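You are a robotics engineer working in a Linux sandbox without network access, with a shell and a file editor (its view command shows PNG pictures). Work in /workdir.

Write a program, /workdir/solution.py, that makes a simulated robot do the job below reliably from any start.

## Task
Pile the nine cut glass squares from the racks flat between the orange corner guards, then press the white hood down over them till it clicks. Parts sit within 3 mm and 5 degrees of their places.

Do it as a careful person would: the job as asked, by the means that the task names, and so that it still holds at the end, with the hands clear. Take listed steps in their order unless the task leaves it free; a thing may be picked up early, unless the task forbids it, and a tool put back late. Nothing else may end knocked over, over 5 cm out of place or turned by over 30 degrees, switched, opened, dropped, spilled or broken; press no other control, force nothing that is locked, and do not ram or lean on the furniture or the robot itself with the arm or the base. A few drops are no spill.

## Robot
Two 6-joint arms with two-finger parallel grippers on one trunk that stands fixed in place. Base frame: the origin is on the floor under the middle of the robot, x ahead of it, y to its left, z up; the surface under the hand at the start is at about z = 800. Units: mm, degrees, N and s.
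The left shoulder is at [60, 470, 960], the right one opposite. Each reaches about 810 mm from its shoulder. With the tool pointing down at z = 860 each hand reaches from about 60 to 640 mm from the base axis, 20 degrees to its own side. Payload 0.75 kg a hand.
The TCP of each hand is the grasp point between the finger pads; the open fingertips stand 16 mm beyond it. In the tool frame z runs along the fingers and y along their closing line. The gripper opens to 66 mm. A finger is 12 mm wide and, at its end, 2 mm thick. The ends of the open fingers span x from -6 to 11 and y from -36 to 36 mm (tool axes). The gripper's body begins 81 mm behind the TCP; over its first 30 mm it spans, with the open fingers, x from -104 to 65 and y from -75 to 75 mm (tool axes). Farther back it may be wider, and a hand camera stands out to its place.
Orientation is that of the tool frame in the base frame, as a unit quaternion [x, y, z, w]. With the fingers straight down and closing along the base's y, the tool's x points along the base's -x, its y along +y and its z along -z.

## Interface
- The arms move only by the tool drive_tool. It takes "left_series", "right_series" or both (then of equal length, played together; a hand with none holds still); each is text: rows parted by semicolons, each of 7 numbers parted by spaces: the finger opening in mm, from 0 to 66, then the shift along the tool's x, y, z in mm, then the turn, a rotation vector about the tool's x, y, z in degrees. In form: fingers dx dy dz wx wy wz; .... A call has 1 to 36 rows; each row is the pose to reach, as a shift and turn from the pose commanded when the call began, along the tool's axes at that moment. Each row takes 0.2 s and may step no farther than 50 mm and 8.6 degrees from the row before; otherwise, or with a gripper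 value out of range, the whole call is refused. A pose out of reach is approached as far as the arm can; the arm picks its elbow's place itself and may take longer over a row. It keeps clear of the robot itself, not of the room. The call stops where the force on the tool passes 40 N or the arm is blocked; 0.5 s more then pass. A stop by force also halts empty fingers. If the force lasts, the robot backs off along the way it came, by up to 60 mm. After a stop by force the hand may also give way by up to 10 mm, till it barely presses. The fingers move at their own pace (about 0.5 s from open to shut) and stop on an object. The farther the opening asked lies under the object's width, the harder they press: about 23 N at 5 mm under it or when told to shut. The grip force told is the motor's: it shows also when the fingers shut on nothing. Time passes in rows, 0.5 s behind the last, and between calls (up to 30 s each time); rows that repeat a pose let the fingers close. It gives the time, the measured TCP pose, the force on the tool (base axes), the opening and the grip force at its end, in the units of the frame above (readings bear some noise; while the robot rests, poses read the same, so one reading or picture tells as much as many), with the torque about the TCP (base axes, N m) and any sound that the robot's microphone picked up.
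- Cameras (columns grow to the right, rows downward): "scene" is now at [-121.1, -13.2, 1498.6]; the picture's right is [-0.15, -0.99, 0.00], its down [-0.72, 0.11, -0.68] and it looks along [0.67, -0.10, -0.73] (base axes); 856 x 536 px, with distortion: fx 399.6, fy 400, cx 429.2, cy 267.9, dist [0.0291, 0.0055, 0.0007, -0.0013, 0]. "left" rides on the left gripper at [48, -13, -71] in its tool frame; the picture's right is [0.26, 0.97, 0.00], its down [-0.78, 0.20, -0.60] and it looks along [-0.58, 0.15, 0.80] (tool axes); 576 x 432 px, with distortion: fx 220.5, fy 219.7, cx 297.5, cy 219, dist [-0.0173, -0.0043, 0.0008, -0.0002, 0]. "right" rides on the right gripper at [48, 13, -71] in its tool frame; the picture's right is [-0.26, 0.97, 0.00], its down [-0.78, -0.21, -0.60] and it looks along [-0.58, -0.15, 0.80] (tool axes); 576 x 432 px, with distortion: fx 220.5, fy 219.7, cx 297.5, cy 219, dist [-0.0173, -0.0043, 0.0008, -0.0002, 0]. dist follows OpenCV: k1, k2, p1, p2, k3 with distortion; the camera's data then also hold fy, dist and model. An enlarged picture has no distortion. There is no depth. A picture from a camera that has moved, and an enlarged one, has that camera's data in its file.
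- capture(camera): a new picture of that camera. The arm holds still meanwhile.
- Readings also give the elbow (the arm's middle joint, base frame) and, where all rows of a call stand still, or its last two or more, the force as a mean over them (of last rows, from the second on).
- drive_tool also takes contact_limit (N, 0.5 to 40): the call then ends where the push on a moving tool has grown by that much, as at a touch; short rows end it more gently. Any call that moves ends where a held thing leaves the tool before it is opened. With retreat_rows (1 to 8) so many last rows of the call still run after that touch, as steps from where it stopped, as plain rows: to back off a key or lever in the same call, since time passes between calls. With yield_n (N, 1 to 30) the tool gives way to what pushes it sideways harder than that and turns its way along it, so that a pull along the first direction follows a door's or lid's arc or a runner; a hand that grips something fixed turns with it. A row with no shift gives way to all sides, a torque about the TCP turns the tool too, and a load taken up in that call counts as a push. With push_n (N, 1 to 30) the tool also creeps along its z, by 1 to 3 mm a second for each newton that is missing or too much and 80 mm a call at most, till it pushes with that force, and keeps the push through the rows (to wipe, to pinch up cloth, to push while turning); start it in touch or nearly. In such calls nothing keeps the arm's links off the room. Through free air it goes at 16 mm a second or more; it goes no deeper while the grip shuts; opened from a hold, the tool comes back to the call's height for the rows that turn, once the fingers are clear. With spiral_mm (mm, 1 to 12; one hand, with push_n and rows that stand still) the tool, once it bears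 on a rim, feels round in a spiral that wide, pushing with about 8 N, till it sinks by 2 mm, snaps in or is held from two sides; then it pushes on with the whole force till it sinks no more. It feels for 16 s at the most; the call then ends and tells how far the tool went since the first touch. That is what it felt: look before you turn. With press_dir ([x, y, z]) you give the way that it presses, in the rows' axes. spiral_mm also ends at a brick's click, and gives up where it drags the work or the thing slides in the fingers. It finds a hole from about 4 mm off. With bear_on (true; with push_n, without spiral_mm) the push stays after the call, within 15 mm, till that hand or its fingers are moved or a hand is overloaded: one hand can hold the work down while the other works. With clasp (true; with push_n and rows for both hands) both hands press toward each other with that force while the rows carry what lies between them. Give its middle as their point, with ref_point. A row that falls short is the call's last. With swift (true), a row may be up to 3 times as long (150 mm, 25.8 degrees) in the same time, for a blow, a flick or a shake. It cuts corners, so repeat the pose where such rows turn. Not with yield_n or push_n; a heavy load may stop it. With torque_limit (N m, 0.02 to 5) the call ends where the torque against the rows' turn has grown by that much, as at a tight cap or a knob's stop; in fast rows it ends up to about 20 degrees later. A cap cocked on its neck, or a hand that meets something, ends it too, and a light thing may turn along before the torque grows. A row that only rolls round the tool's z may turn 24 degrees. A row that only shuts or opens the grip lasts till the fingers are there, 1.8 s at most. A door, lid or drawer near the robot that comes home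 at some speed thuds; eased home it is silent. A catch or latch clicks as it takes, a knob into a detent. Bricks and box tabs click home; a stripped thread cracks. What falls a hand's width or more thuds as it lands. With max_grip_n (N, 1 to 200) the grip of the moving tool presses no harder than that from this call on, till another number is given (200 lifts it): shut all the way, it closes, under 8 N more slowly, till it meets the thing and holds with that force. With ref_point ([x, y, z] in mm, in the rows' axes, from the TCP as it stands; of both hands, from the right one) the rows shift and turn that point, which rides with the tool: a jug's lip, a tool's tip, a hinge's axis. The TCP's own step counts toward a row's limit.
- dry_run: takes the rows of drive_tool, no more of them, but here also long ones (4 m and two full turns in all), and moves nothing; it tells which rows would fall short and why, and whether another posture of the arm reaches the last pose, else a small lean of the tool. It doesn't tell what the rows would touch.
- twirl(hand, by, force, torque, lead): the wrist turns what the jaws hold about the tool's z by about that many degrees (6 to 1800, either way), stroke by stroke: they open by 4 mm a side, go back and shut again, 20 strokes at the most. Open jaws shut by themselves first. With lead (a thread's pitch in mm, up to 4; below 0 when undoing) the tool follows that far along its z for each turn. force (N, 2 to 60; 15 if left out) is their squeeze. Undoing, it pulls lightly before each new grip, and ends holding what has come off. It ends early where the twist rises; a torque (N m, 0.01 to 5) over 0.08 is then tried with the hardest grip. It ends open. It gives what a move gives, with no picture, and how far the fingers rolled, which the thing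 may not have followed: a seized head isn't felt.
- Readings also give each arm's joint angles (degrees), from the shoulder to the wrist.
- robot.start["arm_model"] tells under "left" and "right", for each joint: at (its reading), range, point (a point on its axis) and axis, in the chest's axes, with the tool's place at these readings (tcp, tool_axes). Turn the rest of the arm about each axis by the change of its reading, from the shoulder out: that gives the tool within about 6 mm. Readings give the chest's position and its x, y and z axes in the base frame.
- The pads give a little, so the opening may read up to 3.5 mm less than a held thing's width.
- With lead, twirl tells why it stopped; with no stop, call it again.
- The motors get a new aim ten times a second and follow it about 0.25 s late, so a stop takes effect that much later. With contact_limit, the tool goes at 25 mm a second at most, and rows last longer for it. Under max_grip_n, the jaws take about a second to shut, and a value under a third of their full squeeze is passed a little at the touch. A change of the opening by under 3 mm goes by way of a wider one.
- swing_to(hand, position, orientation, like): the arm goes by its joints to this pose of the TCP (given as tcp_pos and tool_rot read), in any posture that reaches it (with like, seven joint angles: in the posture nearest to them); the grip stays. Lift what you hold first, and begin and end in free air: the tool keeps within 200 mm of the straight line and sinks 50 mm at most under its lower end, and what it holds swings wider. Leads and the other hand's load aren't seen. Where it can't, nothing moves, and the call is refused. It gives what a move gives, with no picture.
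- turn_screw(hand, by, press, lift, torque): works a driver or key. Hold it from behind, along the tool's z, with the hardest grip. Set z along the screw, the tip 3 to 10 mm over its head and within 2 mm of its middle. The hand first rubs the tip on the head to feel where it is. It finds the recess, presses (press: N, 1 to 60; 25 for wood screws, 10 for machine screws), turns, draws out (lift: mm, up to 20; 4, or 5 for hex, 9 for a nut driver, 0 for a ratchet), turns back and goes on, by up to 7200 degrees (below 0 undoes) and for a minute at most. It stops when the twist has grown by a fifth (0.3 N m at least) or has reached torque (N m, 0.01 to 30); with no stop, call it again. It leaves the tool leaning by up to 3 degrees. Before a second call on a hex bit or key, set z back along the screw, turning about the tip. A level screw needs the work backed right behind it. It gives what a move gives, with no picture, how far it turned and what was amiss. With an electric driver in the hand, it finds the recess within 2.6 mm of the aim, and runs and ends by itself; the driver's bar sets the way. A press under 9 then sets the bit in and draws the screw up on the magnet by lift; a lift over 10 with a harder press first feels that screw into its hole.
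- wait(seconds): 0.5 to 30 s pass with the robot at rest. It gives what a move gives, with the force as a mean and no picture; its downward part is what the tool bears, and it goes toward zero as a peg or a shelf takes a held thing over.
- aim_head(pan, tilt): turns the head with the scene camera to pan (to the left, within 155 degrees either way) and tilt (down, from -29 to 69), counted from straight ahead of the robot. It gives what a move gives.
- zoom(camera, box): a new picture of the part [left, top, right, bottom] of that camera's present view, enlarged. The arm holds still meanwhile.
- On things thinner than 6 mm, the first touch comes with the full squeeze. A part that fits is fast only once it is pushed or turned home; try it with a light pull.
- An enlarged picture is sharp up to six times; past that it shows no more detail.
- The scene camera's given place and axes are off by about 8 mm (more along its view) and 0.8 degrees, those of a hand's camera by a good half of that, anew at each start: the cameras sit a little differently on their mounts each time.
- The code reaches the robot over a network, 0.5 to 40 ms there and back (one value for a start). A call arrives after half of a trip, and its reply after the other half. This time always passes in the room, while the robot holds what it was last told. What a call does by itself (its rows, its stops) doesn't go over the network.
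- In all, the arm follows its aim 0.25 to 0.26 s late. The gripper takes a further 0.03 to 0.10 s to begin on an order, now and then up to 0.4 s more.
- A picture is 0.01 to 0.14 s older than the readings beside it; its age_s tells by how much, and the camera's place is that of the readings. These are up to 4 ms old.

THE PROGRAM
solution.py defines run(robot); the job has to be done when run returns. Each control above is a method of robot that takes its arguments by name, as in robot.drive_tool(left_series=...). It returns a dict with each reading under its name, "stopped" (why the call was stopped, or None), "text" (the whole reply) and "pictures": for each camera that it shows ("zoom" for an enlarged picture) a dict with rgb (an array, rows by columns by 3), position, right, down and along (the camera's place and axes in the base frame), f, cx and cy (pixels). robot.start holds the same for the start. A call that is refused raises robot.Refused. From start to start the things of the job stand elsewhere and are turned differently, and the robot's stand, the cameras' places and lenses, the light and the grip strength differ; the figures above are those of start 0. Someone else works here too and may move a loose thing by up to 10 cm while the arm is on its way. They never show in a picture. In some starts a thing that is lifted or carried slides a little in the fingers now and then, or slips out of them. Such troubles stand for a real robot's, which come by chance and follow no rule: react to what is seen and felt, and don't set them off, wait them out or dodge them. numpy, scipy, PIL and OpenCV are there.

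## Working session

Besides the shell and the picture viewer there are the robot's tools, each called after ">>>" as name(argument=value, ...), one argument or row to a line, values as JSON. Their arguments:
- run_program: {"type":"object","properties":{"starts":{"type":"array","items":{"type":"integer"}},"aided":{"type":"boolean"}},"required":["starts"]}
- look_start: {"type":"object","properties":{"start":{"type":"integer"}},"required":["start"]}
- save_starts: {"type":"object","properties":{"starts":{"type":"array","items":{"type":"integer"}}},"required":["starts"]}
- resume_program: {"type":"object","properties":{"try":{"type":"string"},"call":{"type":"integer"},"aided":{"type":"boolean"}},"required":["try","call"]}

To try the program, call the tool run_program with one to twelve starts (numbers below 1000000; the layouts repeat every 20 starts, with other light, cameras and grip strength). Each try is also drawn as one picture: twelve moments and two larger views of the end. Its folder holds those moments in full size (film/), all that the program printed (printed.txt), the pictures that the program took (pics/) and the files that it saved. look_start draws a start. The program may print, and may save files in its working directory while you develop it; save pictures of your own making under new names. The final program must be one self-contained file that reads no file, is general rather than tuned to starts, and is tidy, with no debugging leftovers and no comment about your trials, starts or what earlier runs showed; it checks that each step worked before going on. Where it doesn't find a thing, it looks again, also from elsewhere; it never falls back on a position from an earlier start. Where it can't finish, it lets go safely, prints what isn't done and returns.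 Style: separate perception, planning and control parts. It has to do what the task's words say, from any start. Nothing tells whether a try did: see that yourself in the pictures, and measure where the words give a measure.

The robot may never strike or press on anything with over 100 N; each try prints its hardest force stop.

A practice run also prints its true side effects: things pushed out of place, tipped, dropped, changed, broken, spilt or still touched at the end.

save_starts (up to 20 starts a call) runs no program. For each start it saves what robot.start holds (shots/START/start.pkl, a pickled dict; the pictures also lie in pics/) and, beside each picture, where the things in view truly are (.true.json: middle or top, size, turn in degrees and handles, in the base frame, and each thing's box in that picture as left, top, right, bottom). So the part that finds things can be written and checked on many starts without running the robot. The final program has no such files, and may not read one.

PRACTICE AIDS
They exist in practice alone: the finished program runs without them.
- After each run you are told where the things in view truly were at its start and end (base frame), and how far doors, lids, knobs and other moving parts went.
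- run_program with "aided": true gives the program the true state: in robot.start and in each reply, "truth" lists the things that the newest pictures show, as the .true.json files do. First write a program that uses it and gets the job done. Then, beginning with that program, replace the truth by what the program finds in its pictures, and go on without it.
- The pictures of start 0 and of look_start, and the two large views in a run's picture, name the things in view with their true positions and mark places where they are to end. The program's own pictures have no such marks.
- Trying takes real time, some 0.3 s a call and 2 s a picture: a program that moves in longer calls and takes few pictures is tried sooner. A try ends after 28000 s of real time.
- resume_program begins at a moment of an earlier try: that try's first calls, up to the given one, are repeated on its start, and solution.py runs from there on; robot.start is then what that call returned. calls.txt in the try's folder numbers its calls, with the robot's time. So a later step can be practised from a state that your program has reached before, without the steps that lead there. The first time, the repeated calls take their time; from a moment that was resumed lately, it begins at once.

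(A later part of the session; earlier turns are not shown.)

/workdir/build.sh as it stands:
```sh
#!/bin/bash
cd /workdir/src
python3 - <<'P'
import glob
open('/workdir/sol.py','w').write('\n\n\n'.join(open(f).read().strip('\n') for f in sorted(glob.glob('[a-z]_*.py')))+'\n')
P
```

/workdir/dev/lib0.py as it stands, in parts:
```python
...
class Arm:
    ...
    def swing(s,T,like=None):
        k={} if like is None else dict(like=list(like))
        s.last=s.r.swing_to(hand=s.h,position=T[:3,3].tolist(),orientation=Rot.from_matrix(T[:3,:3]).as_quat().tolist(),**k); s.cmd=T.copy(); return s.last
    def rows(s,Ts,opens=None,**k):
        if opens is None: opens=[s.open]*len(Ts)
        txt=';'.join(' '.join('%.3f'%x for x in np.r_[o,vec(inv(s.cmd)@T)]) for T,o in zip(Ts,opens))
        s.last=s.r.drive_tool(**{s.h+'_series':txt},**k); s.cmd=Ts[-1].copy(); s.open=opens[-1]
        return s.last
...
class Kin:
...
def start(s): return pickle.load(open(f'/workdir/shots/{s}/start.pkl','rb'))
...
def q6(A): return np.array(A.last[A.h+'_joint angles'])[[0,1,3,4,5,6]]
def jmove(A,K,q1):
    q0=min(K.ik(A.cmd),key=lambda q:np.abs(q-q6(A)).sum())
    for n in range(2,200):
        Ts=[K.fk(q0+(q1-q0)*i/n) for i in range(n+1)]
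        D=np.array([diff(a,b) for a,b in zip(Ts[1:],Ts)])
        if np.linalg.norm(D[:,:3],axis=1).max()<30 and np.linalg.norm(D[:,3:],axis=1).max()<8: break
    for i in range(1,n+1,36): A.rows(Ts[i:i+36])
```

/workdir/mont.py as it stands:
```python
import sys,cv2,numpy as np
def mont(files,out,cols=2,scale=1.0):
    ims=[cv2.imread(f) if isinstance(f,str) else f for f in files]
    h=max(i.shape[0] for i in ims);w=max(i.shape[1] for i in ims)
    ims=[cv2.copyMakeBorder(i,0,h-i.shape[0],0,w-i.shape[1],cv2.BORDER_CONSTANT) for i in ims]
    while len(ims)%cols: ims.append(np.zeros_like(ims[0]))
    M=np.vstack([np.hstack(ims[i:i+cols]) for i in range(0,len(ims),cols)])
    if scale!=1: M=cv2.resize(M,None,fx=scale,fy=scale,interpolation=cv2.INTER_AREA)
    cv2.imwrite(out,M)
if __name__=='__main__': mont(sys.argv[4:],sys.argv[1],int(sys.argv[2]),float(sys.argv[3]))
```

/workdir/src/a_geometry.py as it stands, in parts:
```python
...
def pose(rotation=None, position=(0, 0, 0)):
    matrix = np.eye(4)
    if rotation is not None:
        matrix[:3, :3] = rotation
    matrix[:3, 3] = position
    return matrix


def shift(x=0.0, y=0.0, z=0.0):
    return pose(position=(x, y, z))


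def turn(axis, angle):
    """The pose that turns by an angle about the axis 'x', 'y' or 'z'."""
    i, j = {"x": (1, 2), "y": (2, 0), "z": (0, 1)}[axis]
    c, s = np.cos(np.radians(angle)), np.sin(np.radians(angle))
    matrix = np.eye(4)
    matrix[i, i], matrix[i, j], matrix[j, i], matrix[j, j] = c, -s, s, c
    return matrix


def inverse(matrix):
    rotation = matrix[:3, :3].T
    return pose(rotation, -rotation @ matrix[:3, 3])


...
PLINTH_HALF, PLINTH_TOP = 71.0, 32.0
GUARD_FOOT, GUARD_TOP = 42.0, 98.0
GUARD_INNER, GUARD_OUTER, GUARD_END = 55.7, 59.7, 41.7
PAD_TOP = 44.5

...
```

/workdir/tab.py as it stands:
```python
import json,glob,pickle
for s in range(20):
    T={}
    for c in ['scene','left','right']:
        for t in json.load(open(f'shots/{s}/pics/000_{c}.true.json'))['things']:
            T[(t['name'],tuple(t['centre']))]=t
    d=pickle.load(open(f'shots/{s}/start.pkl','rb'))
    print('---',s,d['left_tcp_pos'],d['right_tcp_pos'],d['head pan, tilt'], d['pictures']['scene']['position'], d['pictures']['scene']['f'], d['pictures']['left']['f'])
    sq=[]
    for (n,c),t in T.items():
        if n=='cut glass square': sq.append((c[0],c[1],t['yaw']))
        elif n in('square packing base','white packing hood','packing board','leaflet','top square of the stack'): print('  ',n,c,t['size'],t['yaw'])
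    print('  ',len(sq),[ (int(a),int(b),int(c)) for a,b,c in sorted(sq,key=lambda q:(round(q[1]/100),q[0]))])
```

View /workdir/start0/pics/000_scene.png

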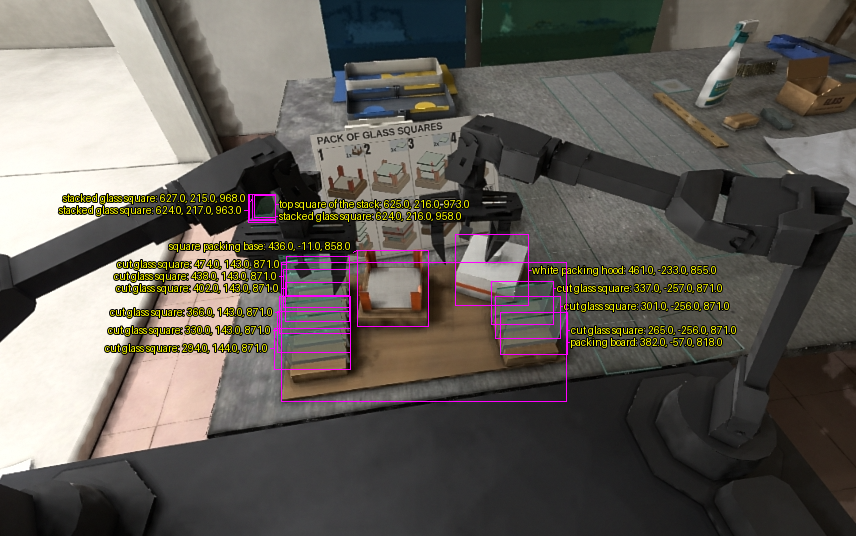

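```bash
cd /workdir; python3 tab.py; cat runs/007_start1/calls.txt | cut -c1-220; ls runs/*/pics | head -150 | tr '\n' ' '; cat shots/1/pics/000_scene.true.json | head -c 2500
```

```text
--- 0 [272.3, 101.3, 1065.5] [328.8, -131.5, 1038.2] [-8.7, 47.0] [-121.1  -13.2 1498.6] 399.6 220.5
   square packing base (436.0, -11.0, 858.0) [142.0, 142.0, 98.0] 171.0
   white packing hood (461.0, -233.0, 855.0) [127.0, 127.0, 92.0] 150.0
   packing board (382.0, -57.0, 818.0) [540.0, 290.0, 37.0] -90.0
   top square of the stack (625.0, 216.0, 973.0) [109.0, 109.0, 5.0] -89.0
   9 [(265, -256, -90), (301, -256, -90), (337, -257, -90), (294, 144, -90), (330, 143, -90), (366, 143, -90), (402, 143, -90), (438, 143, -90), (474, 143, -90)]
--- 1 [298.9, 191.7, 1135.0] [343.4, -85.7, 1037.5] [-6.1, 49.1] [-122.8   -8.9 1495.4] 388.5 220.5
   square packing base (456.0, 107.0, 858.0) [142.0, 142.0, 98.0] 159.0
   white packing hood (557.0, -116.0, 855.0) [127.0, 127.0, 92.0] -90.0
   packing board (481.0, 79.0, 818.0) [540.0, 290.0, 37.0] -90.0
   leaflet (758.0, 28.0, 933.0) [420.0, 193.0, 265.0] -88.0
   9 [(366, -122, -90), (402, -121, -90), (438, -121, -90), (391, 279, -90), (427, 279, -90), (463, 279, -90), (499, 279, -90), (535, 279, -90), (571, 279, -90)]
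--- 2 [278.9, 78.5, 1094.6] [313.2, -164.9, 1039.6] [-19.3, 46.9] [-124.9  -28.8 1498.7] 368.8 220.5
   square packing base (465.0, -92.0, 858.0) [142.0, 142.0, 98.0] -30.0
   white packing hood (513.0, -265.0, 855.0) [127.0, 127.0, 92.0] -90.0
   packing board (438.0, -70.0, 818.0) [540.0, 290.0, 37.0] -90.0
   leaflet (719.0, -127.0, 933.0) [420.0, 193.0, 265.0] -93.0
   9 [(322, -270, -90), (358, -270, -90), (394, -270, -90), (348, 130, -90), (384, 130, -90), (420, 130, -90), (456, 130, -90), (492, 130, -90), (528, 130, -90)]
--- 3 [308.4, 283.6, 1152.2] [288.3, -26.0, 1037.5] [28.7, 45.7] [-129.7   42.3 1500.7] 345.2 220.5
   square packing base (361.0, 146.0, 858.0) [142.0, 142.0, 98.0] -117.0
   white packing hood (454.0, -68.0, 855.0) [127.0, 127.0, 92.0] -91.0
   packing board (384.0, 128.0, 818.0) [540.0, 290.0, 37.0] -91.0
   top square of the stack (625.0, 366.0, 973.0) [109.0, 109.0, 5.0] -89.0
   9 [(263, -68, -91), (299, -69, -91), (335, -70, -91), (299, 331, -91), (335, 330, -91), (371, 329, -91), (407, 328, -91), (443, 327, -91), (479, 326, -91)]
--- 4 [275.4, 92.1, 1068.7] [375.5, -265.8, 1082.3] [-5.2, 57.3] [-131.9   -6.8 1484. ] 350.8 220.5
   square packing base (457.0, -72.0, 858.0) [142.0, 142.0, 98.0] 138.0
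   white packing hood (459.0, -308.0, 855.0) [127.0, 127.0, 92.0] -106.0
   packing board (383.0, -88.0, 818.0) [540.0, 290.0, 37.0] -89.0
   top square of the stack (625.0, 166.0, 973.0) [109.0, 109.0, 5.0] -89.0
   9 [(273, -290, -89), (309, -289, -89), (345, -289, -89), (288, 110, -89), (324, 111, -89), (360, 112, -89), (396, 113, -89), (432, 114, -89), (468, 115, -89)]
--- 5 [251.4, 779.0, 1027.0] [283.3, -63.4, 1079.0] [2.1, 55.7] [-129.8    2.8 1486. ] 348.2 220.5
   square packing base (502.0, 118.0, 858.0) [142.0, 142.0, 98.0] -60.0
   white packing hood (563.0, -91.0, 855.0) [127.0, 127.0, 92.0] -89.0
   packing board (486.0, 103.0, 818.0) [540.0, 290.0, 37.0] -89.0
   9 [(372, -99, -89), (408, -98, -89), (444, -98, -89), (393, 302, -89), (429, 302, -89), (465, 303, -89), (501, 303, -89), (537, 304, -89), (573, 304, -89)]
--- 6 [325.0, 140.4, 1039.0] [273.4, -97.1, 1069.5] [0.1, 53.5] [-1.2710e+02  1.0000e-01  1.4892e+03] 426.9 220.5
   square packing base (409.0, -43.0, 858.0) [142.0, 142.0, 98.0] 16.0
   white packing hood (451.0, -211.0, 855.0) [127.0, 127.0, 92.0] -90.0
   packing board (374.0, -16.0, 818.0) [540.0, 290.0, 37.0] -90.0
   top square of the stack (625.0, 265.0, 973.0) [109.0, 109.0, 5.0] -89.0
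   9 [(260, -217, -90), (296, -217, -90), (332, -217, -90), (282, 183, -90), (318, 183, -90), (354, 184, -90), (390, 184, -90), (426, 184, -90), (462, 185, -90)]
--- 7 [321.9, 148.5, 1039.3] [323.6, -144.3, 1038.9] [-1.8, 51.8] [-125.3   -2.6 1491.5] 387.3 220.5
   square packing base (413.0, 11.0, 858.0) [142.0, 142.0, 98.0] -137.0
   white packing hood (465.0, -227.0, 855.0) [127.0, 127.0, 92.0] 138.0
   packing board (389.0, -20.0, 818.0) [540.0, 290.0, 37.0] -92.0
   top square of the stack (625.0, 266.0, 973.0) [109.0, 109.0, 5.0] -89.0
   9 [(267, -216, -92), (303, -217, -92), (339, -219, -92), (305, 183, -92), (341, 182, -92), (377, 180, -92), (413, 179, -92), (449, 178, -92), (485, 177, -92)]
--- 8 [321.9, 147.4, 1039.4] [269.2, -108.2, 1071.6] [8.3, 51.2] [-125.4   11.9 1492.4] 383.3 220.5
   square packing base (351.0, -35.0, 858.0) [142.0, 142.0, 98.0] 69.0
   white packing hood (462.0, -210.0, 855.0) [127.0, 127.0, 92.0] -91.0
   packing board (390.0, -14.0, 818.0) [540.0, 290.0, 37.0] -91.0
   top square of the stack (625.0, 266.0, 973.0) [109.0, 109.0, 5.0] -89.0
   9 [(271, -211, -91), (307, -212, -91), (343, -213, -91), (304, 188, -91), (340, 187, -91), (376, 187, -91), (412, 186, -91), (448, 186, -91), (484, 185, -91)]
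--- 9 [376.2, 360.1, 1123.0] [288.9, -24.1, 1037.6] [10.3, 53.8] [-128.8   14.3 1488.7] 405.3 220.5
   square packing base (570.0, 161.0, 858.0) [142.0, 142.0, 98.0] 26.0
   white packing hood (553.0, -31.0, 855.0) [127.0, 127.0, 92.0] 163.0
   packing board (489.0, 136.0, 818.0) [540.0, 290.0, 37.0] -92.0
   top square of the stack (725.0, 365.0, 973.0) [109.0, 109.0, 5.0] -89.0
   9 [(366, -60, -92), (402, -61, -92), (438, -62, -92), (406, 339, -92), (442, 338, -92), (478, 337, -92), (514, 335, -92), (550, 334, -92), (586, 333, -92)]
--- 10 [335.4, 706.7, 1027.7] [366.4, -200.5, 1039.6] [7.6, 54.6] [-129.1   10.5 1487.6] 436.5 220.5
   square packing base (386.0, -31.0, 858.0) [142.0, 142.0, 98.0] 78.0
   white packing hood (520.0, -255.0, 855.0) [127.0, 127.0, 92.0] 129.0
   packing board (435.0, -49.0, 818.0) [540.0, 290.0, 37.0] -92.0
   leaflet (729.0, -97.0, 933.0) [420.0, 193.0, 265.0] -92.0
   9 [(311, -244, -92), (347, -246, -92), (383, -247, -92), (497, 148, -92), (533, 147, -92), (353, 154, -92), (389, 153, -92), (425, 151, -92), (461, 150, -92)]
--- 11 [348.5, 273.7, 1099.4] [289.3, -18.3, 1037.9] [-6.7, 44.1] [-118.   -10.4 1503. ] 427.0 220.5
   square packing base (357.0, 78.0, 858.0) [142.0, 142.0, 98.0] -108.0
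   white packing hood (456.0, -117.0, 855.0) [127.0, 127.0, 92.0] 14.0
   packing board (379.0, 62.0, 818.0) [540.0, 290.0, 37.0] -90.0
   top square of the stack (625.0, 315.0, 973.0) [109.0, 109.0, 5.0] -89.0
   9 [(263, -138, -90), (299, -138, -90), (335, -138, -90), (289, 262, -90), (325, 262, -90), (361, 262, -90), (397, 262, -90), (433, 262, -90), (469, 262, -90)]
--- 12 [339.5, 299.4, 1098.7] [349.8, -59.0, 1037.9] [20.8, 49.1] [-127.8   30.1 1495.4] 352.9 220.5
   square packing base (520.0, 118.0, 858.0) [142.0, 142.0, 98.0] 157.0
   white packing hood (552.0, -74.0, 855.0) [127.0, 127.0, 92.0] -89.0
   packing board (475.0, 120.0, 818.0) [540.0, 290.0, 37.0] -89.0
   top square of the stack (725.0, 365.0, 973.0) [109.0, 109.0, 5.0] -89.0
   9 [(361, -81, -89), (397, -81, -89), (433, -80, -89), (383, 319, -89), (419, 320, -89), (455, 320, -89), (491, 320, -89), (527, 321, -89), (563, 321, -89)]
--- 13 [360.5, 212.6, 1040.0] [344.7, -83.1, 1037.8] [-6.3, 57.2] [-131.9   -8.3 1484.1] 334.4 220.5
   square packing base (327.0, 69.0, 858.0) [142.0, 142.0, 98.0] -87.0
   white packing hood (453.0, -106.0, 855.0) [127.0, 127.0, 92.0] 61.0
   packing board (380.0, 43.0, 818.0) [540.0, 290.0, 37.0] -89.0
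   top square of the stack (625.0, 315.0, 973.0) [109.0, 109.0, 5.0] -89.0
   9 [(268, -160, -89), (304, -159, -89), (340, -158, -89), (285, 241, -89), (321, 242, -89), (357, 242, -89), (393, 243, -89), (429, 244, -89), (465, 245, -89)]
--- 14 [330.8, 126.8, 1038.8] [314.2, -162.4, 1039.8] [-6.6, 56.8] [-131.5   -8.7 1484.6] 405.8 220.5
   square packing base (334.0, -49.0, 858.0) [142.0, 142.0, 98.0] 90.0
   white packing hood (461.0, -204.0, 855.0) [127.0, 127.0, 92.0] -90.0
   packing board (387.0, -9.0, 818.0) [540.0, 290.0, 37.0] -90.0
   top square of the stack (625.0, 266.0, 973.0) [109.0, 109.0, 5.0] -89.0
   9 [(270, -208, -90), (306, -208, -90), (342, -208, -90), (298, 192, -90), (334, 192, -90), (370, 192, -90), (406, 191, -90), (442, 191, -90), (478, 191, -90)]
--- 15 [313.7, 277.7, 1165.6] [290.3, -2.2, 1037.2] [16.3, 53.8] [-130.7   22.4 1488.7] 422.7 220.5
   square packing base (327.0, 96.0, 858.0) [142.0, 142.0, 98.0] -18.0
   white packing hood (442.0, -125.0, 855.0) [127.0, 127.0, 92.0] -12.0
   packing board (375.0, 94.0, 818.0) [540.0, 290.0, 37.0] -89.0
   top square of the stack (625.0, 366.0, 973.0) [109.0, 109.0, 5.0] -89.0
   9 [(263, -109, -89), (299, -108, -89), (335, -107, -89), (281, 292, -89), (317, 293, -89), (352, 293, -89), (388, 294, -89), (424, 295, -89), (460, 296, -89)]
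--- 16 [320.4, 152.1, 1039.5] [265.9, -116.4, 1078.4] [3.7, 42.5] [-116.2    5.9 1505.6] 351.5 220.5
   square packing base (463.0, 34.0, 858.0) [142.0, 142.0, 98.0] -1.0
   white packing hood (452.0, -260.0, 855.0) [127.0, 127.0, 92.0] -78.0
   packing board (375.0, -20.0, 818.0) [540.0, 290.0, 37.0] -90.0
   top square of the stack (625.0, 266.0, 973.0) [109.0, 109.0, 5.0] -89.0
   9 [(259, -220, -90), (295, -220, -90), (331, -220, -90), (285, 180, -90), (321, 180, -90), (357, 180, -90), (393, 180, -90), (429, 180, -90), (465, 180, -90)]
--- 17 [330.6, 127.6, 1039.4] [328.2, -131.9, 1038.7] [-10.2, 47.6] [-122.1  -15.3 1497.7] 396.2 220.5
   square packing base (402.0, -7.0, 858.0) [142.0, 142.0, 98.0] -133.0
   white packing hood (452.0, -234.0, 855.0) [127.0, 127.0, 92.0] 42.0
   packing board (369.0, -11.0, 818.0) [540.0, 290.0, 37.0] -89.0
   top square of the stack (625.0, 266.0, 973.0) [109.0, 109.0, 5.0] -89.0
   9 [(257, -213, -89), (293, -212, -89), (329, -212, -89), (275, 187, -89), (311, 188, -89), (347, 189, -89), (383, 189, -89), (419, 190, -89), (455, 191, -89)]
--- 18 [341.6, 700.4, 1045.7] [261.6, -125.5, 1106.4] [-5.0, 43.7] [-117.4   -7.8 1503.6] 381.8 220.5
   square packing base (577.0, -31.0, 858.0) [142.0, 142.0, 98.0] -3.0
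   white packing hood (556.0, -240.0, 855.0) [127.0, 127.0, 92.0] -117.0
   packing board (466.0, -80.0, 818.0) [540.0, 290.0, 37.0] -90.0
   9 [(352, -281, -90), (388, -281, -90), (424, -281, -90), (375, 119, -90), (411, 119, -90), (447, 119, -90), (483, 120, -90), (519, 120, -90), (555, 120, -90)]
--- 19 [340.6, 98.7, 1038.5] [269.2, -106.9, 1106.4] [6.7, 43.8] [-117.9   10.4 1503.4] 369.3 220.5
   square packing base (466.0, -36.0, 858.0) [142.0, 142.0, 98.0] 16.0
   white packing hood (515.0, -251.0, 854.0) [127.0, 127.0, 92.0] 88.0
   packing board (421.0, -38.0, 818.0) [540.0, 290.0, 37.0] -90.0
   top square of the stack (675.0, 215.0, 973.0) [109.0, 109.0, 5.0] -89.0
   9 [(307, -239, -90), (343, -238, -90), (379, -238, -90), (330, 161, -90), (366, 162, -90), (402, 162, -90), (438, 162, -90), (474, 162, -90), (510, 163, -90)]
1 2.0 s swing_to
2 4.2 s swing_to
3 5.8 s drive_tool
4 6.8 s drive_tool
5 7.8 s drive_tool
6 7.8 s capture
7 7.9 s zoom
8 7.9 s capture
9 8.9 s drive_tool
10 8.9 s capture
11 10.4 s drive_tool
12 12.2 s drive_tool
13 12.2 s capture
14 12.3 s capture
15 14.5 s drive_tool
16 15.9 s drive_tool
17 15.9 s capture
18 15.9 s zoom
19 16.0 s zoom
20 17.5 s drive_tool
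21 22.7 s drive_tool
22 24.1 s drive_tool
23 24.1 s capture
24 24.1 s zoom
25 24.2 s zoom
26 25.7 s drive_tool
runs/002_start1/pics: 000_left.json 000_left.png 000_right.json 000_right.png 000_scene.json 000_scene.png  runs/003_start1/pics: 000_left.json 000_left.png 000_right.json 000_right.png 000_scene.json 000_scene.png 003_scene.json 003_scene.png 004_zoom.json 004_zoom.png 005_zoom.json 005_zoom.png 006_zoom.json 006_zoom.png 007_zoom.json 007_zoom.png  runs/004_start1/pics: 000_left.json 000_left.png 000_right.json 000_right.png 000_scene.json 000_scene.png 003_scene.json 003_scene.png 004_zoom.json 004_zoom.png 005_zoom.json 005_zoom.png 007_zoom.json 007_zoom.png 010_zoom.json 010_zoom.png 011_zoom.json 011_zoom.png 012_left.json 012_left.png 014_zoom.json 014_zoom.png 015_zoom.json 015_zoom.png 019_left.json 019_left.png 020_zoom.json 020_zoom.png  runs/005_start1/pics: 000_left.json 000_left.png 000_right.json 000_right.png 000_scene.json 000_scene.png 096_left.json 096_left.png 100_left.json 100_left.png 101_scene.json 101_scene.png 102_zoom.json 102_zoom.png  runs/006_start1/pics: 000_left.json 000_left.png 000_right.json 000_right.png 000_scene.json 000_scene.png 007_scene.json 007_scene.png 008_zoom.json 008_zoom.png 009_left.json 009_left.png 011_left.json 011_left.png 014_left.json 014_left.png  runs/007_start1/pics: 016_left.json 016_left.png 017_scene.json 017_scene.png 020_left.json 020_left.png 021_zoom.json 021_zoom.png 022_zoom.json 022_zoom.png 028_left.json 028_left.png 029_zoom.json 029_zoom.png 030_zoom.json 030_zoom.png  runs/008_start4/pics: 000_left.json 000_left.png 000_right.json 000_right.png 000_scene.json 000_scene.png 003_scene.json 003_scene.png 004_zoom.json 004_zoom.png 006_right.json 006_right.png 007_zoom.json 007_zoom.png 009_right.json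 009_right.png 011_zoom.json 011_zoom.png 012_right.json 012_right.png 016_right.json 016_right.png 017_zoom.json 017_zoom.png  runs/010_start4/pics: 027_left.json 027_left.png 028_zoom.json 028_zoom.png 029_zoom.json 029_zoom.png {"time_s": 0.0, "things": [{"name": "square packing base", "centre": [456.0, 107.0, 858.0], "size": [142.0, 142.0, 98.0], "yaw": 159.0, "tilt": 0, "foot_top_z": [809.0, 907.0], "box": [299, 227, 386, 312]}, {"name": "cut glass square", "centre": [391.0, 279.0, 871.0], "size": [109.0, 109.0, 5.0], "yaw": -90.0, "tilt": 90, "foot_top_z": [817.0, 926.0], "box": [211, 271, 287, 309]}, {"name": "cut glass square", "centre": [427.0, 279.0, 871.0], "size": [109.0, 109.0, 5.0], "yaw": -90.0, "tilt": 90, "foot_top_z": [817.0, 926.0], "box": [216, 258, 290, 294]}, {"name": "cut glass square", "centre": [463.0, 279.0, 871.0], "size": [109.0, 109.0, 5.0], "yaw": -90.0, "tilt": 90, "foot_top_z": [817.0, 926.0], "box": [221, 245, 292, 281]}, {"name": "cut glass square", "centre": [499.0, 279.0, 871.0], "size": [109.0, 109.0, 5.0], "yaw": -90.0, "tilt": 90, "foot_top_z": [817.0, 926.0], "box": [225, 233, 294, 269]}, {"name": "cut glass square", "centre": [535.0, 279.0, 871.0], "size": [109.0, 109.0, 5.0], "yaw": -90.0, "tilt": 90, "foot_top_z": [817.0, 926.0], "box": [229, 221, 296, 258]}, {"name": "cut glass square", "centre": [571.0, 279.0, 871.0], "size": [109.0, 109.0, 5.0], "yaw": -90.0, "tilt": 90, "foot_top_z": [817.0, 926.0], "box": [233, 210, 298, 246]}, {"name": "cut glass square", "centre": [366.0, -122.0, 871.0], "size": [109.0, 109.0, 5.0], "yaw": -90.0, "tilt": 90, "foot_top_z": [817.0, 926.0], "box": [426, 266, 482, 305]}, {"name": "cut glass square", "centre": [402.0, -121.0, 871.0], "size": [109.0, 109.0, 5.0], "yaw": -90.0, "tilt": 90, "foot_top_z":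 [817.0, 926.0], "box": [424, 252, 479, 292]}, {"name": "cut glass square", "centre": [438.0, -121.0, 871.0], "size": [109.0, 109.0, 5.0], "yaw": -90.0, "tilt": 90, "foot_top_z": [817.0, 926.0], "box": [423, 239, 476, 279]}, {"name": "white packing hood", "centre": [557.0, -116.0, 855.0], "size": [127.0, 127.0, 92.0], "yaw": -90.0, "tilt": 0, "foot_top_z": [809.0, 900.0], "box": [413, 204, 470, 263]}, {"name": "packing board", "centre": [481.0, 79.0, 818.0], "size": [540.0, 290.0, 37.0], "yaw": -90.0, "tilt": 0, "foot_top_z": [800.0, 837.0], "box": [221, 226, 486, 339]}, {"name": "first square of the single glass strip", "centre": [352.0, -347.0, 802.0], "size": [109.0, 109.0, 5.0], "yaw": -91.0, "tilt": 0, "foot_top_z": [800.0, 805.0], "box": [524, 281, 589, 327]}, {"name": "second square of the single glass strip", "centre": [461.0, -349.0, 802.0], "size": [109.0, 109.0, 5.0], "yaw": -91.0, "tilt": 0, "foot
```

```bash
cd /workdir; R=runs; python3 mont.py pics/m.png 3 1 $R/006_start1/pics/009_left.png $R/006_start1/pics/011_left.png $R/006_start1/pics/014_left.png $R/007_start1/pics/020_left.png $R/007_start1/pics/028_left.png $R/007_start1/pics/029_zoom.png $R/004_start1/pics/019_left.png $R/008_start4/pics/009_right.png $R/008_start4/pics/016_right.png
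```

```text
(no output)
```

View /workdir/pics/m.png

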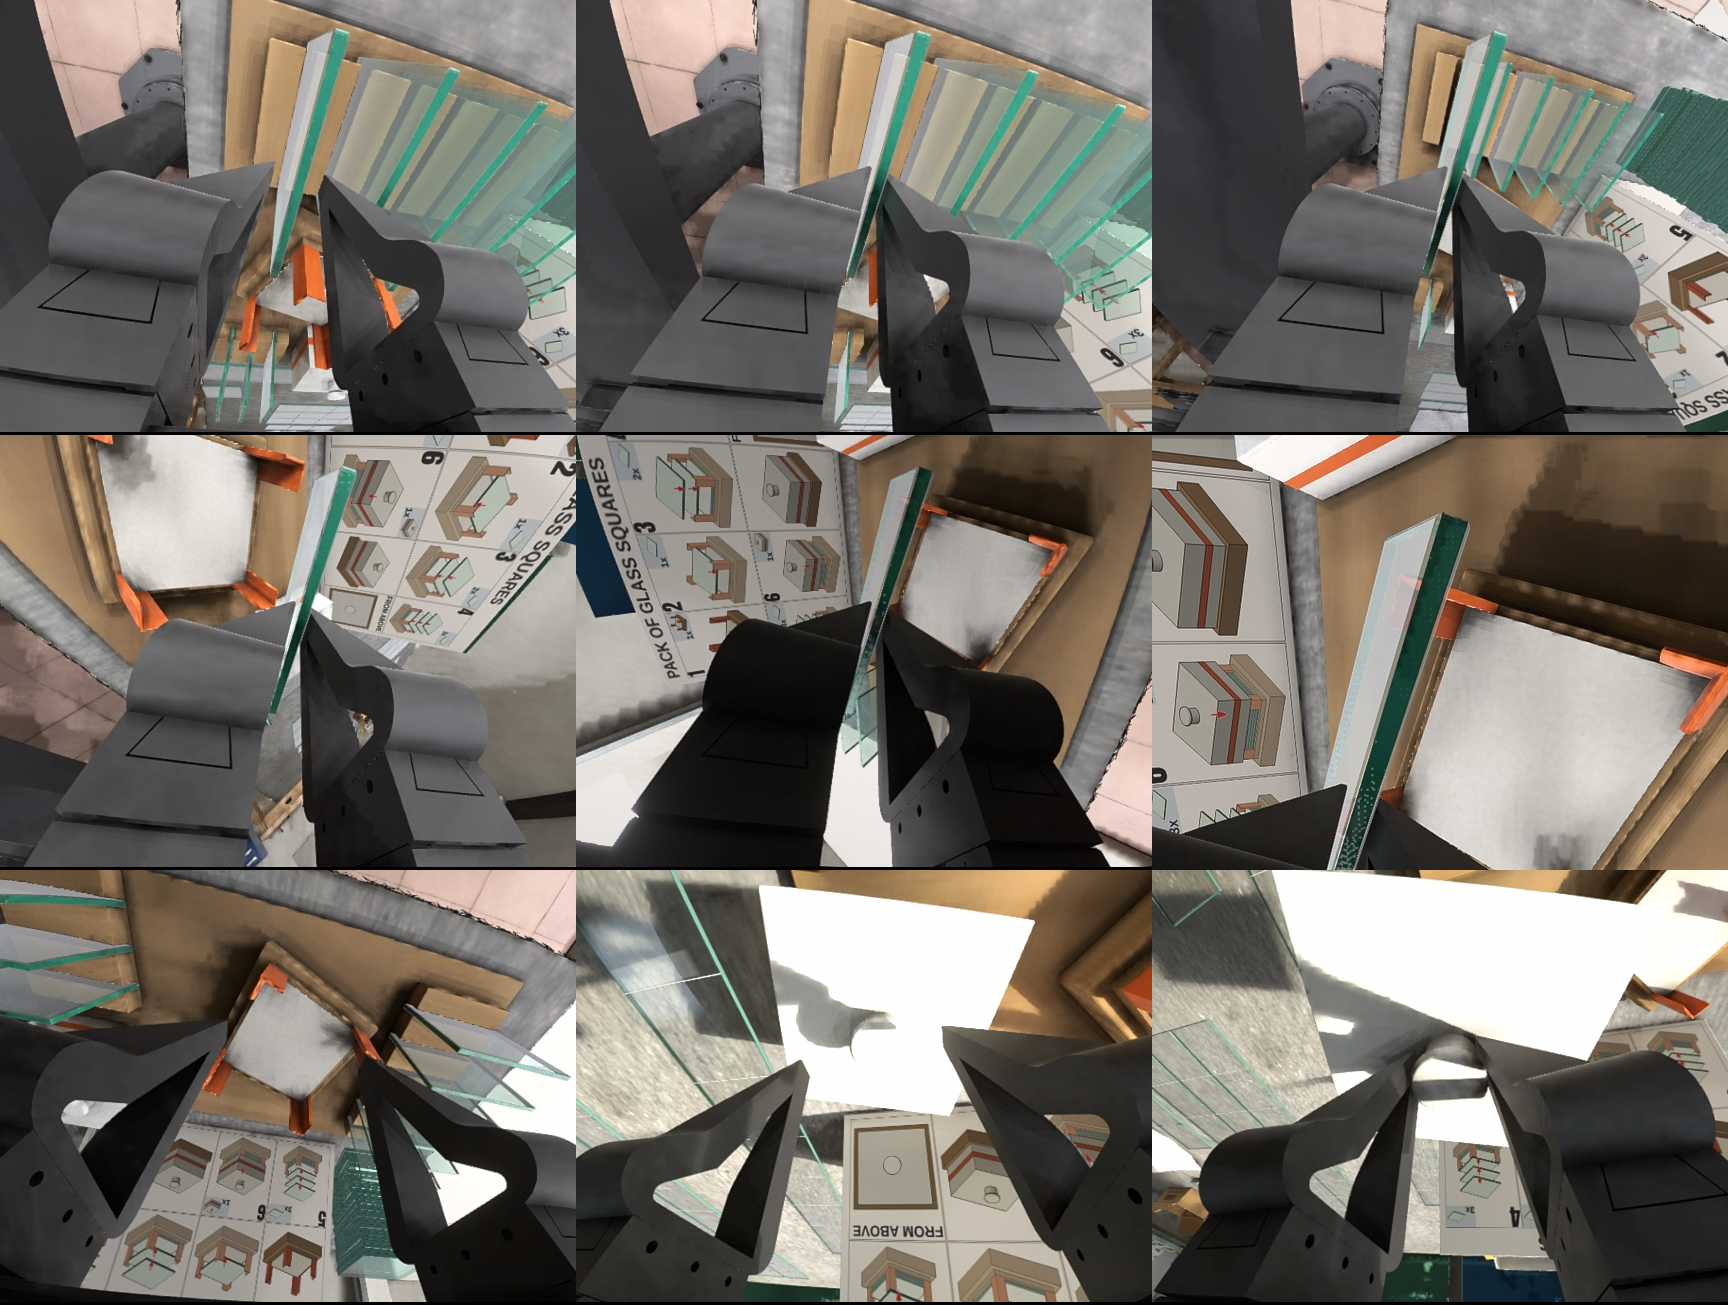

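```bash
cd /workdir; python3 - <<'P'
import re
s=open('src/a_geometry.py').read()
s=s.replace('''    """The pose that turns by an angle about the axis 'x', 'y' or 'z'."""
    i, j = {"x": (1, 2), "y": (2, 0), "z": (0, 1)}[axis]
    c, s = np.cos(np.radians(angle)), np.sin(np.radians(angle))
    matrix = np.eye(4)
    matrix[i, i], matrix[i, j], matrix[j, i], matrix[j, j] = c, -s, s, c
    return matrix
''','''    """The pose (or poses) that turn by an angle about the axis 'x', 'y' or 'z'."""
    i, j = {"x": (1, 2), "y": (2, 0), "z": (0, 1)}[axis]
    c, s = np.cos(np.radians(angle)), np.sin(np.radians(angle))
    matrix = np.tile(np.eye(4), (*np.shape(angle), 1, 1))
    matrix[..., i, i], matrix[..., i, j], matrix[..., j, i], matrix[..., j, j] = c, -s, s, c
    return matrix
''')
s=s.replace('''GUARD_FOOT, GUARD_TOP = 42.0, 98.0
GUARD_INNER, GUARD_OUTER, GUARD_END = 55.7, 59.7, 41.7
PAD_TOP = 44.5''','''GUARD_FOOT, GUARD_TOP = 42.5, 98.0
GUARD_INNER, GUARD_OUTER, GUARD_END = 56.0, 60.0, 41.3
PAD_TOP = 45.0''')
open('src/a_geometry.py','w').write(s)
P
cat > src/c_planning.py <<'P'
# =============================================================================
# Planning
# =============================================================================

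class Kinematics:
    """One arm's six joints: waist, shoulder, elbow, forearm roll, wrist pitch and wrist roll."""

    MOVING = [0, 1, 3, 4, 5, 6]

    def __init__(self, start, hand):
        model = start["arm_model"][hand]
        shoulder, elbow, wrist = np.array(model["point"], float)[[1, 3, 5]]
        self.root = pose(np.transpose(start["chest axes"]), start["chest position"]) @ shift(*shoulder)
        self.sense = model["axis"][0][2]
        self.upper, self.fore = np.linalg.norm(elbow - shoulder), np.linalg.norm(wrist - elbow)
        self.hand = np.linalg.norm(model["tcp"] - wrist)
        self.crook = np.degrees(np.arccos((elbow - shoulder)[2] / self.upper)) - model["at"][1]
        self.limits = np.array(model["range"], float)[self.MOVING]

    def links(self, joints):
        """The poses of the forearm (at the wrist) and of the tool."""
        q = np.moveaxis(np.asarray(joints, float), -1, 0)
        forearm = (self.root @ turn("z", self.sense * q[0]) @ turn("y", q[1] + self.crook) @ shift(z=self.upper)
                   @ turn("y", q[2] - self.crook) @ shift(z=self.fore) @ turn("z", self.sense * q[3]))
        return forearm, forearm @ turn("y", q[4]) @ turn("z", self.sense * q[5]) @ shift(z=self.hand)

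    def tool(self, joints):
        return self.links(joints)[1]

    def solve(self, tools):
        """The joints for these poses, with the elbow up and the wrist unflipped; NaN beyond reach."""
        local = inverse(self.root) @ np.asarray(tools) @ shift(z=-self.hand)
        x, y, z = np.moveaxis(local[..., :3, 3], -1, 0)
        far = np.sqrt(x * x + y * y + z * z)
        with np.errstate(invalid="ignore"):
            lift = np.degrees(np.arccos((self.upper ** 2 + far ** 2 - self.fore ** 2) / (2 * self.upper * far)))
            bend = np.degrees(np.arccos((far ** 2 - self.upper ** 2 - self.fore ** 2) / (2 * self.upper * self.fore)))
        waist, lean = np.degrees(np.arctan2(y, x)), np.degrees(np.arctan2(np.hypot(x, y), z)) - lift
        wrist = turn("y", -lean - bend) @ turn("z", -waist) @ local
        roll, pitch, spin = np.degrees([np.arctan2(wrist[..., 1, 2], wrist[..., 0, 2]),
                                        np.arccos(np.clip(wrist[..., 2, 2], -1, 1)),
                                        np.arctan2(wrist[..., 2, 1], -wrist[..., 2, 0])])
        return np.stack([self.sense * waist, lean - self.crook, bend + self.crook,
                         self.sense * roll, pitch, self.sense * spin], axis=-1)
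P
./build.sh
cat > solution.py <<'P'
import sys; sys.path.insert(0,'/workdir'); sys.path.insert(0,'/workdir/dev')
from sol import *
import lib0, pickle
def run(robot):
    out=[]
    for h,sg in (('left',1),('right',-1)):
        A=lib0.Arm(robot,h); K=Kinematics(robot.start,h); K0=lib0.Kin(robot.start,h)
        A.swing(pose(turn('y',180)[:3,:3],[300,sg*520,1150]))
        for p,tilt,az in [((350,520,1100),0,0),((550,520,1100),0,0),((600,560,1120),45,0),((400,560,1120),45,70),((450,560,1120),45,-70),((300,560,1050),0,0)]:
            T=shift(p[0],sg*p[1],p[2])@turn('z',az)@turn('y',180-tilt)
            q=K.solve(T); lib0.jmove(A,K0,q); L=[]
            for d in (1,-1,1,-1):
                A.rows([K.tool(q+d*1.0),K.tool(q+d*2.0)]+[K.tool(q+d*2.0)]*2); L.append(q+d*2-lib0.q6(A))
            A.last=robot.wait(seconds=5); c=q-2-lib0.q6(A)
            print(h,q.round(),'band',((L[2]-L[3])/2).round(2),'centre',((L[2]+L[3])/2).round(2),'rep',(L[1]-L[3]).round(2),'creep',(c-L[3]).round(2))
P
```

```text
(no output)
```

>>> run_program(
  starts=[1,4],
  aided=true,
)

```text
start 1: the program crashed; ended at 5 s after 4 calls; force stops 0; side effects: none; picture: runs/011_start1/film.png
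truly, at the start (base frame, mm): square packing base middle [456.0, 107.0, 858.0], turned 159.0 degrees; cut glass square middle [391.0, 279.0, 871.0], turned -90.0 degrees; cut glass square middle [427.0, 279.0, 871.0], turned -90.0 degrees; cut glass square middle [463.0, 279.0, 871.0], turned -90.0 degrees; cut glass square middle [499.0, 279.0, 871.0], turned -90.0 degrees; cut glass square middle [535.0, 279.0, 871.0], turned -90.0 degrees; cut glass square middle [571.0, 279.0, 871.0], turned -90.0 degrees; cut glass square middle [366.0, -122.0, 871.0], turned -90.0 degrees; cut glass square middle [402.0, -121.0, 871.0], turned -90.0 degrees; cut glass square middle [438.0, -121.0, 871.0], turned -90.0 degrees; white packing hood middle [557.0, -116.0, 855.0], turned -90.0 degrees; packing board middle [481.0, 79.0, 818.0], turned -90.0 degrees; first square of the single glass strip middle [352.0, -347.0, 802.0], turned -91.0 degrees; second square of the single glass strip middle [461.0, -349.0, 802.0], turned -91.0 degrees; third square of the single glass strip middle [570.0, -351.0, 802.0], turned -91.0 degrees; leaflet middle [758.0, 28.0, 933.0], turned -88.0 degrees
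truly, at the end (base frame, mm): square packing base middle [456.0, 107.0, 858.0], turned 159.0 degrees; cut glass square middle [391.0, 279.0, 871.0], turned -90.0 degrees; cut glass square middle [427.0, 279.0, 871.0], turned -90.0 degrees; cut glass square middle [463.0, 279.0, 871.0], turned -90.0 degrees; cut glass square middle [499.0, 279.0, 871.0], turned -90.0 degrees; cut glass square middle [535.0, 279.0, 871.0], turned -90.0 degrees; cut glass square middle [571.0, 279.0, 871.0], turned -90.0 degrees; cut glass square middle [366.0, -122.0, 871.0], turned -90.0 degrees; cut glass square middle [402.0, -121.0, 871.0], turned -90.0 degrees; cut glass square middle [438.0, -121.0, 871.0], turned -90.0 degrees; white packing hood middle [557.0, -116.0, 855.0], turned -90.0 degrees; packing board middle [481.0, 79.0, 818.0], turned -90.0 degrees; first square of the single glass strip middle [352.0, -347.0, 802.0], turned -91.0 degrees; second square of the single glass strip middle [461.0, -349.0, 802.0], turned -91.0 degrees; third square of the single glass strip middle [570.0, -351.0, 802.0], turned -91.0 degrees; top square of the stack middle [725.0, 316.0, 973.0], turned -89.0 degrees
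Traceback (most recent call last):
  File "solution.py", line 13, in run
    A.rows([K.tool(q+d*1.0),K.tool(q+d*2.0)]+[K.tool(q+d*2.0)]*2); L.append(q+d*2-lib0.q6(A))
    ~~~~~~^^^^^^^^^^^^^^^^^^^^^^^^^^^^^^^^^^^^^^^^^^^^^^^^^^^^^^^
  File "/workdir/dev/lib0.py", line 35, in rows
    s.last=s.r.drive_tool(**{s.h+'_series':txt},**k); s.cmd=Ts[-1].copy(); s.open=opens[-1]
           ~~~~~~~~~~~~~~^^^^^^^^^^^^^^^^^^^^^^^^^^^
Refused: row 1 steps farther than a row can; nothing moved

start 4: the program crashed; ended at 5 s after 4 calls; force stops 0; side effects: none; picture: runs/011_start4/film.png
truly, at the start (base frame, mm): square packing base middle [457.0, -72.0, 858.0], turned 138.0 degrees; cut glass square middle [288.0, 110.0, 871.0], turned -89.0 degrees; cut glass square middle [324.0, 111.0, 871.0], turned -89.0 degrees; cut glass square middle [360.0, 112.0, 871.0], turned -89.0 degrees; cut glass square middle [396.0, 113.0, 871.0], turned -89.0 degrees; cut glass square middle [432.0, 114.0, 871.0], turned -89.0 degrees; cut glass square middle [468.0, 115.0, 871.0], turned -89.0 degrees; cut glass square middle [273.0, -290.0, 871.0], turned -89.0 degrees; cut glass square middle [309.0, -289.0, 871.0], turned -89.0 degrees; cut glass square middle [345.0, -289.0, 871.0], turned -89.0 degrees; white packing hood middle [459.0, -308.0, 855.0], turned -106.0 degrees; packing board middle [383.0, -88.0, 818.0], turned -89.0 degrees; second square of the single glass strip middle [361.0, -499.0, 802.0], turned -91.0 degrees; top square of the stack middle [625.0, 166.0, 973.0], turned -89.0 degrees; stacked glass square middle [624.0, 167.0, 963.0], turned -90.0 degrees; stacked glass square middle [627.0, 165.0, 968.0], turned -90.0 degrees
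truly, at the end (base frame, mm): square packing base middle [457.0, -72.0, 858.0], turned 138.0 degrees; cut glass square middle [288.0, 110.0, 871.0], turned -89.0 degrees; cut glass square middle [324.0, 111.0, 871.0], turned -89.0 degrees; cut glass square middle [360.0, 112.0, 871.0], turned -89.0 degrees; cut glass square middle [396.0, 113.0, 871.0], turned -89.0 degrees; cut glass square middle [432.0, 114.0, 871.0], turned -89.0 degrees; cut glass square middle [468.0, 115.0, 871.0], turned -89.0 degrees; cut glass square middle [273.0, -290.0, 871.0], turned -89.0 degrees; cut glass square middle [309.0, -289.0, 871.0], turned -89.0 degrees; cut glass square middle [345.0, -289.0, 871.0], turned -89.0 degrees; white packing hood middle [459.0, -308.0, 855.0], turned -106.0 degrees; packing board middle [383.0, -88.0, 818.0], turned -89.0 degrees; second square of the single glass strip middle [361.0, -499.0, 802.0], turned -91.0 degrees; third square of the single glass strip middle [470.0, -501.0, 802.0], turned -91.0 degrees; leaflet middle [693.0, -169.0, 933.0], turned -90.0 degrees; first square of the single glass strip middle [252.0, -497.0, 802.0], turned -91.0 degrees
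Traceback (most recent call last):
  File "solution.py", line 13, in run
    A.rows([K.tool(q+d*1.0),K.tool(q+d*2.0)]+[K.tool(q+d*2.0)]*2); L.append(q+d*2-lib0.q6(A))
    ~~~~~~^^^^^^^^^^^^^^^^^^^^^^^^^^^^^^^^^^^^^^^^^^^^^^^^^^^^^^^
  File "/workdir/dev/lib0.py", line 35, in rows
    s.last=s.r.drive_tool(**{s.h+'_series':txt},**k); s.cmd=Ts[-1].copy(); s.open=opens[-1]
           ~~~~~~~~~~~~~~^^^^^^^^^^^^^^^^^^^^^^^^^^^
Refused: row 1 steps farther than a row can; nothing moved
```

```bash
cd /workdir; sed -i 's/A.rows(\[K.tool(q+d\*1.0),K.tool(q+d\*2.0)\]+/A.rows([K.tool(q+d*k) for k in (-1,0,1,2)]+/' solution.py; grep -n "A.rows" solution.py
```

```text
13:                A.rows([K.tool(q+d*k) for k in (-1,0,1,2)]+[K.tool(q+d*2.0)]*2); L.append(q+d*2-lib0.q6(A))
```

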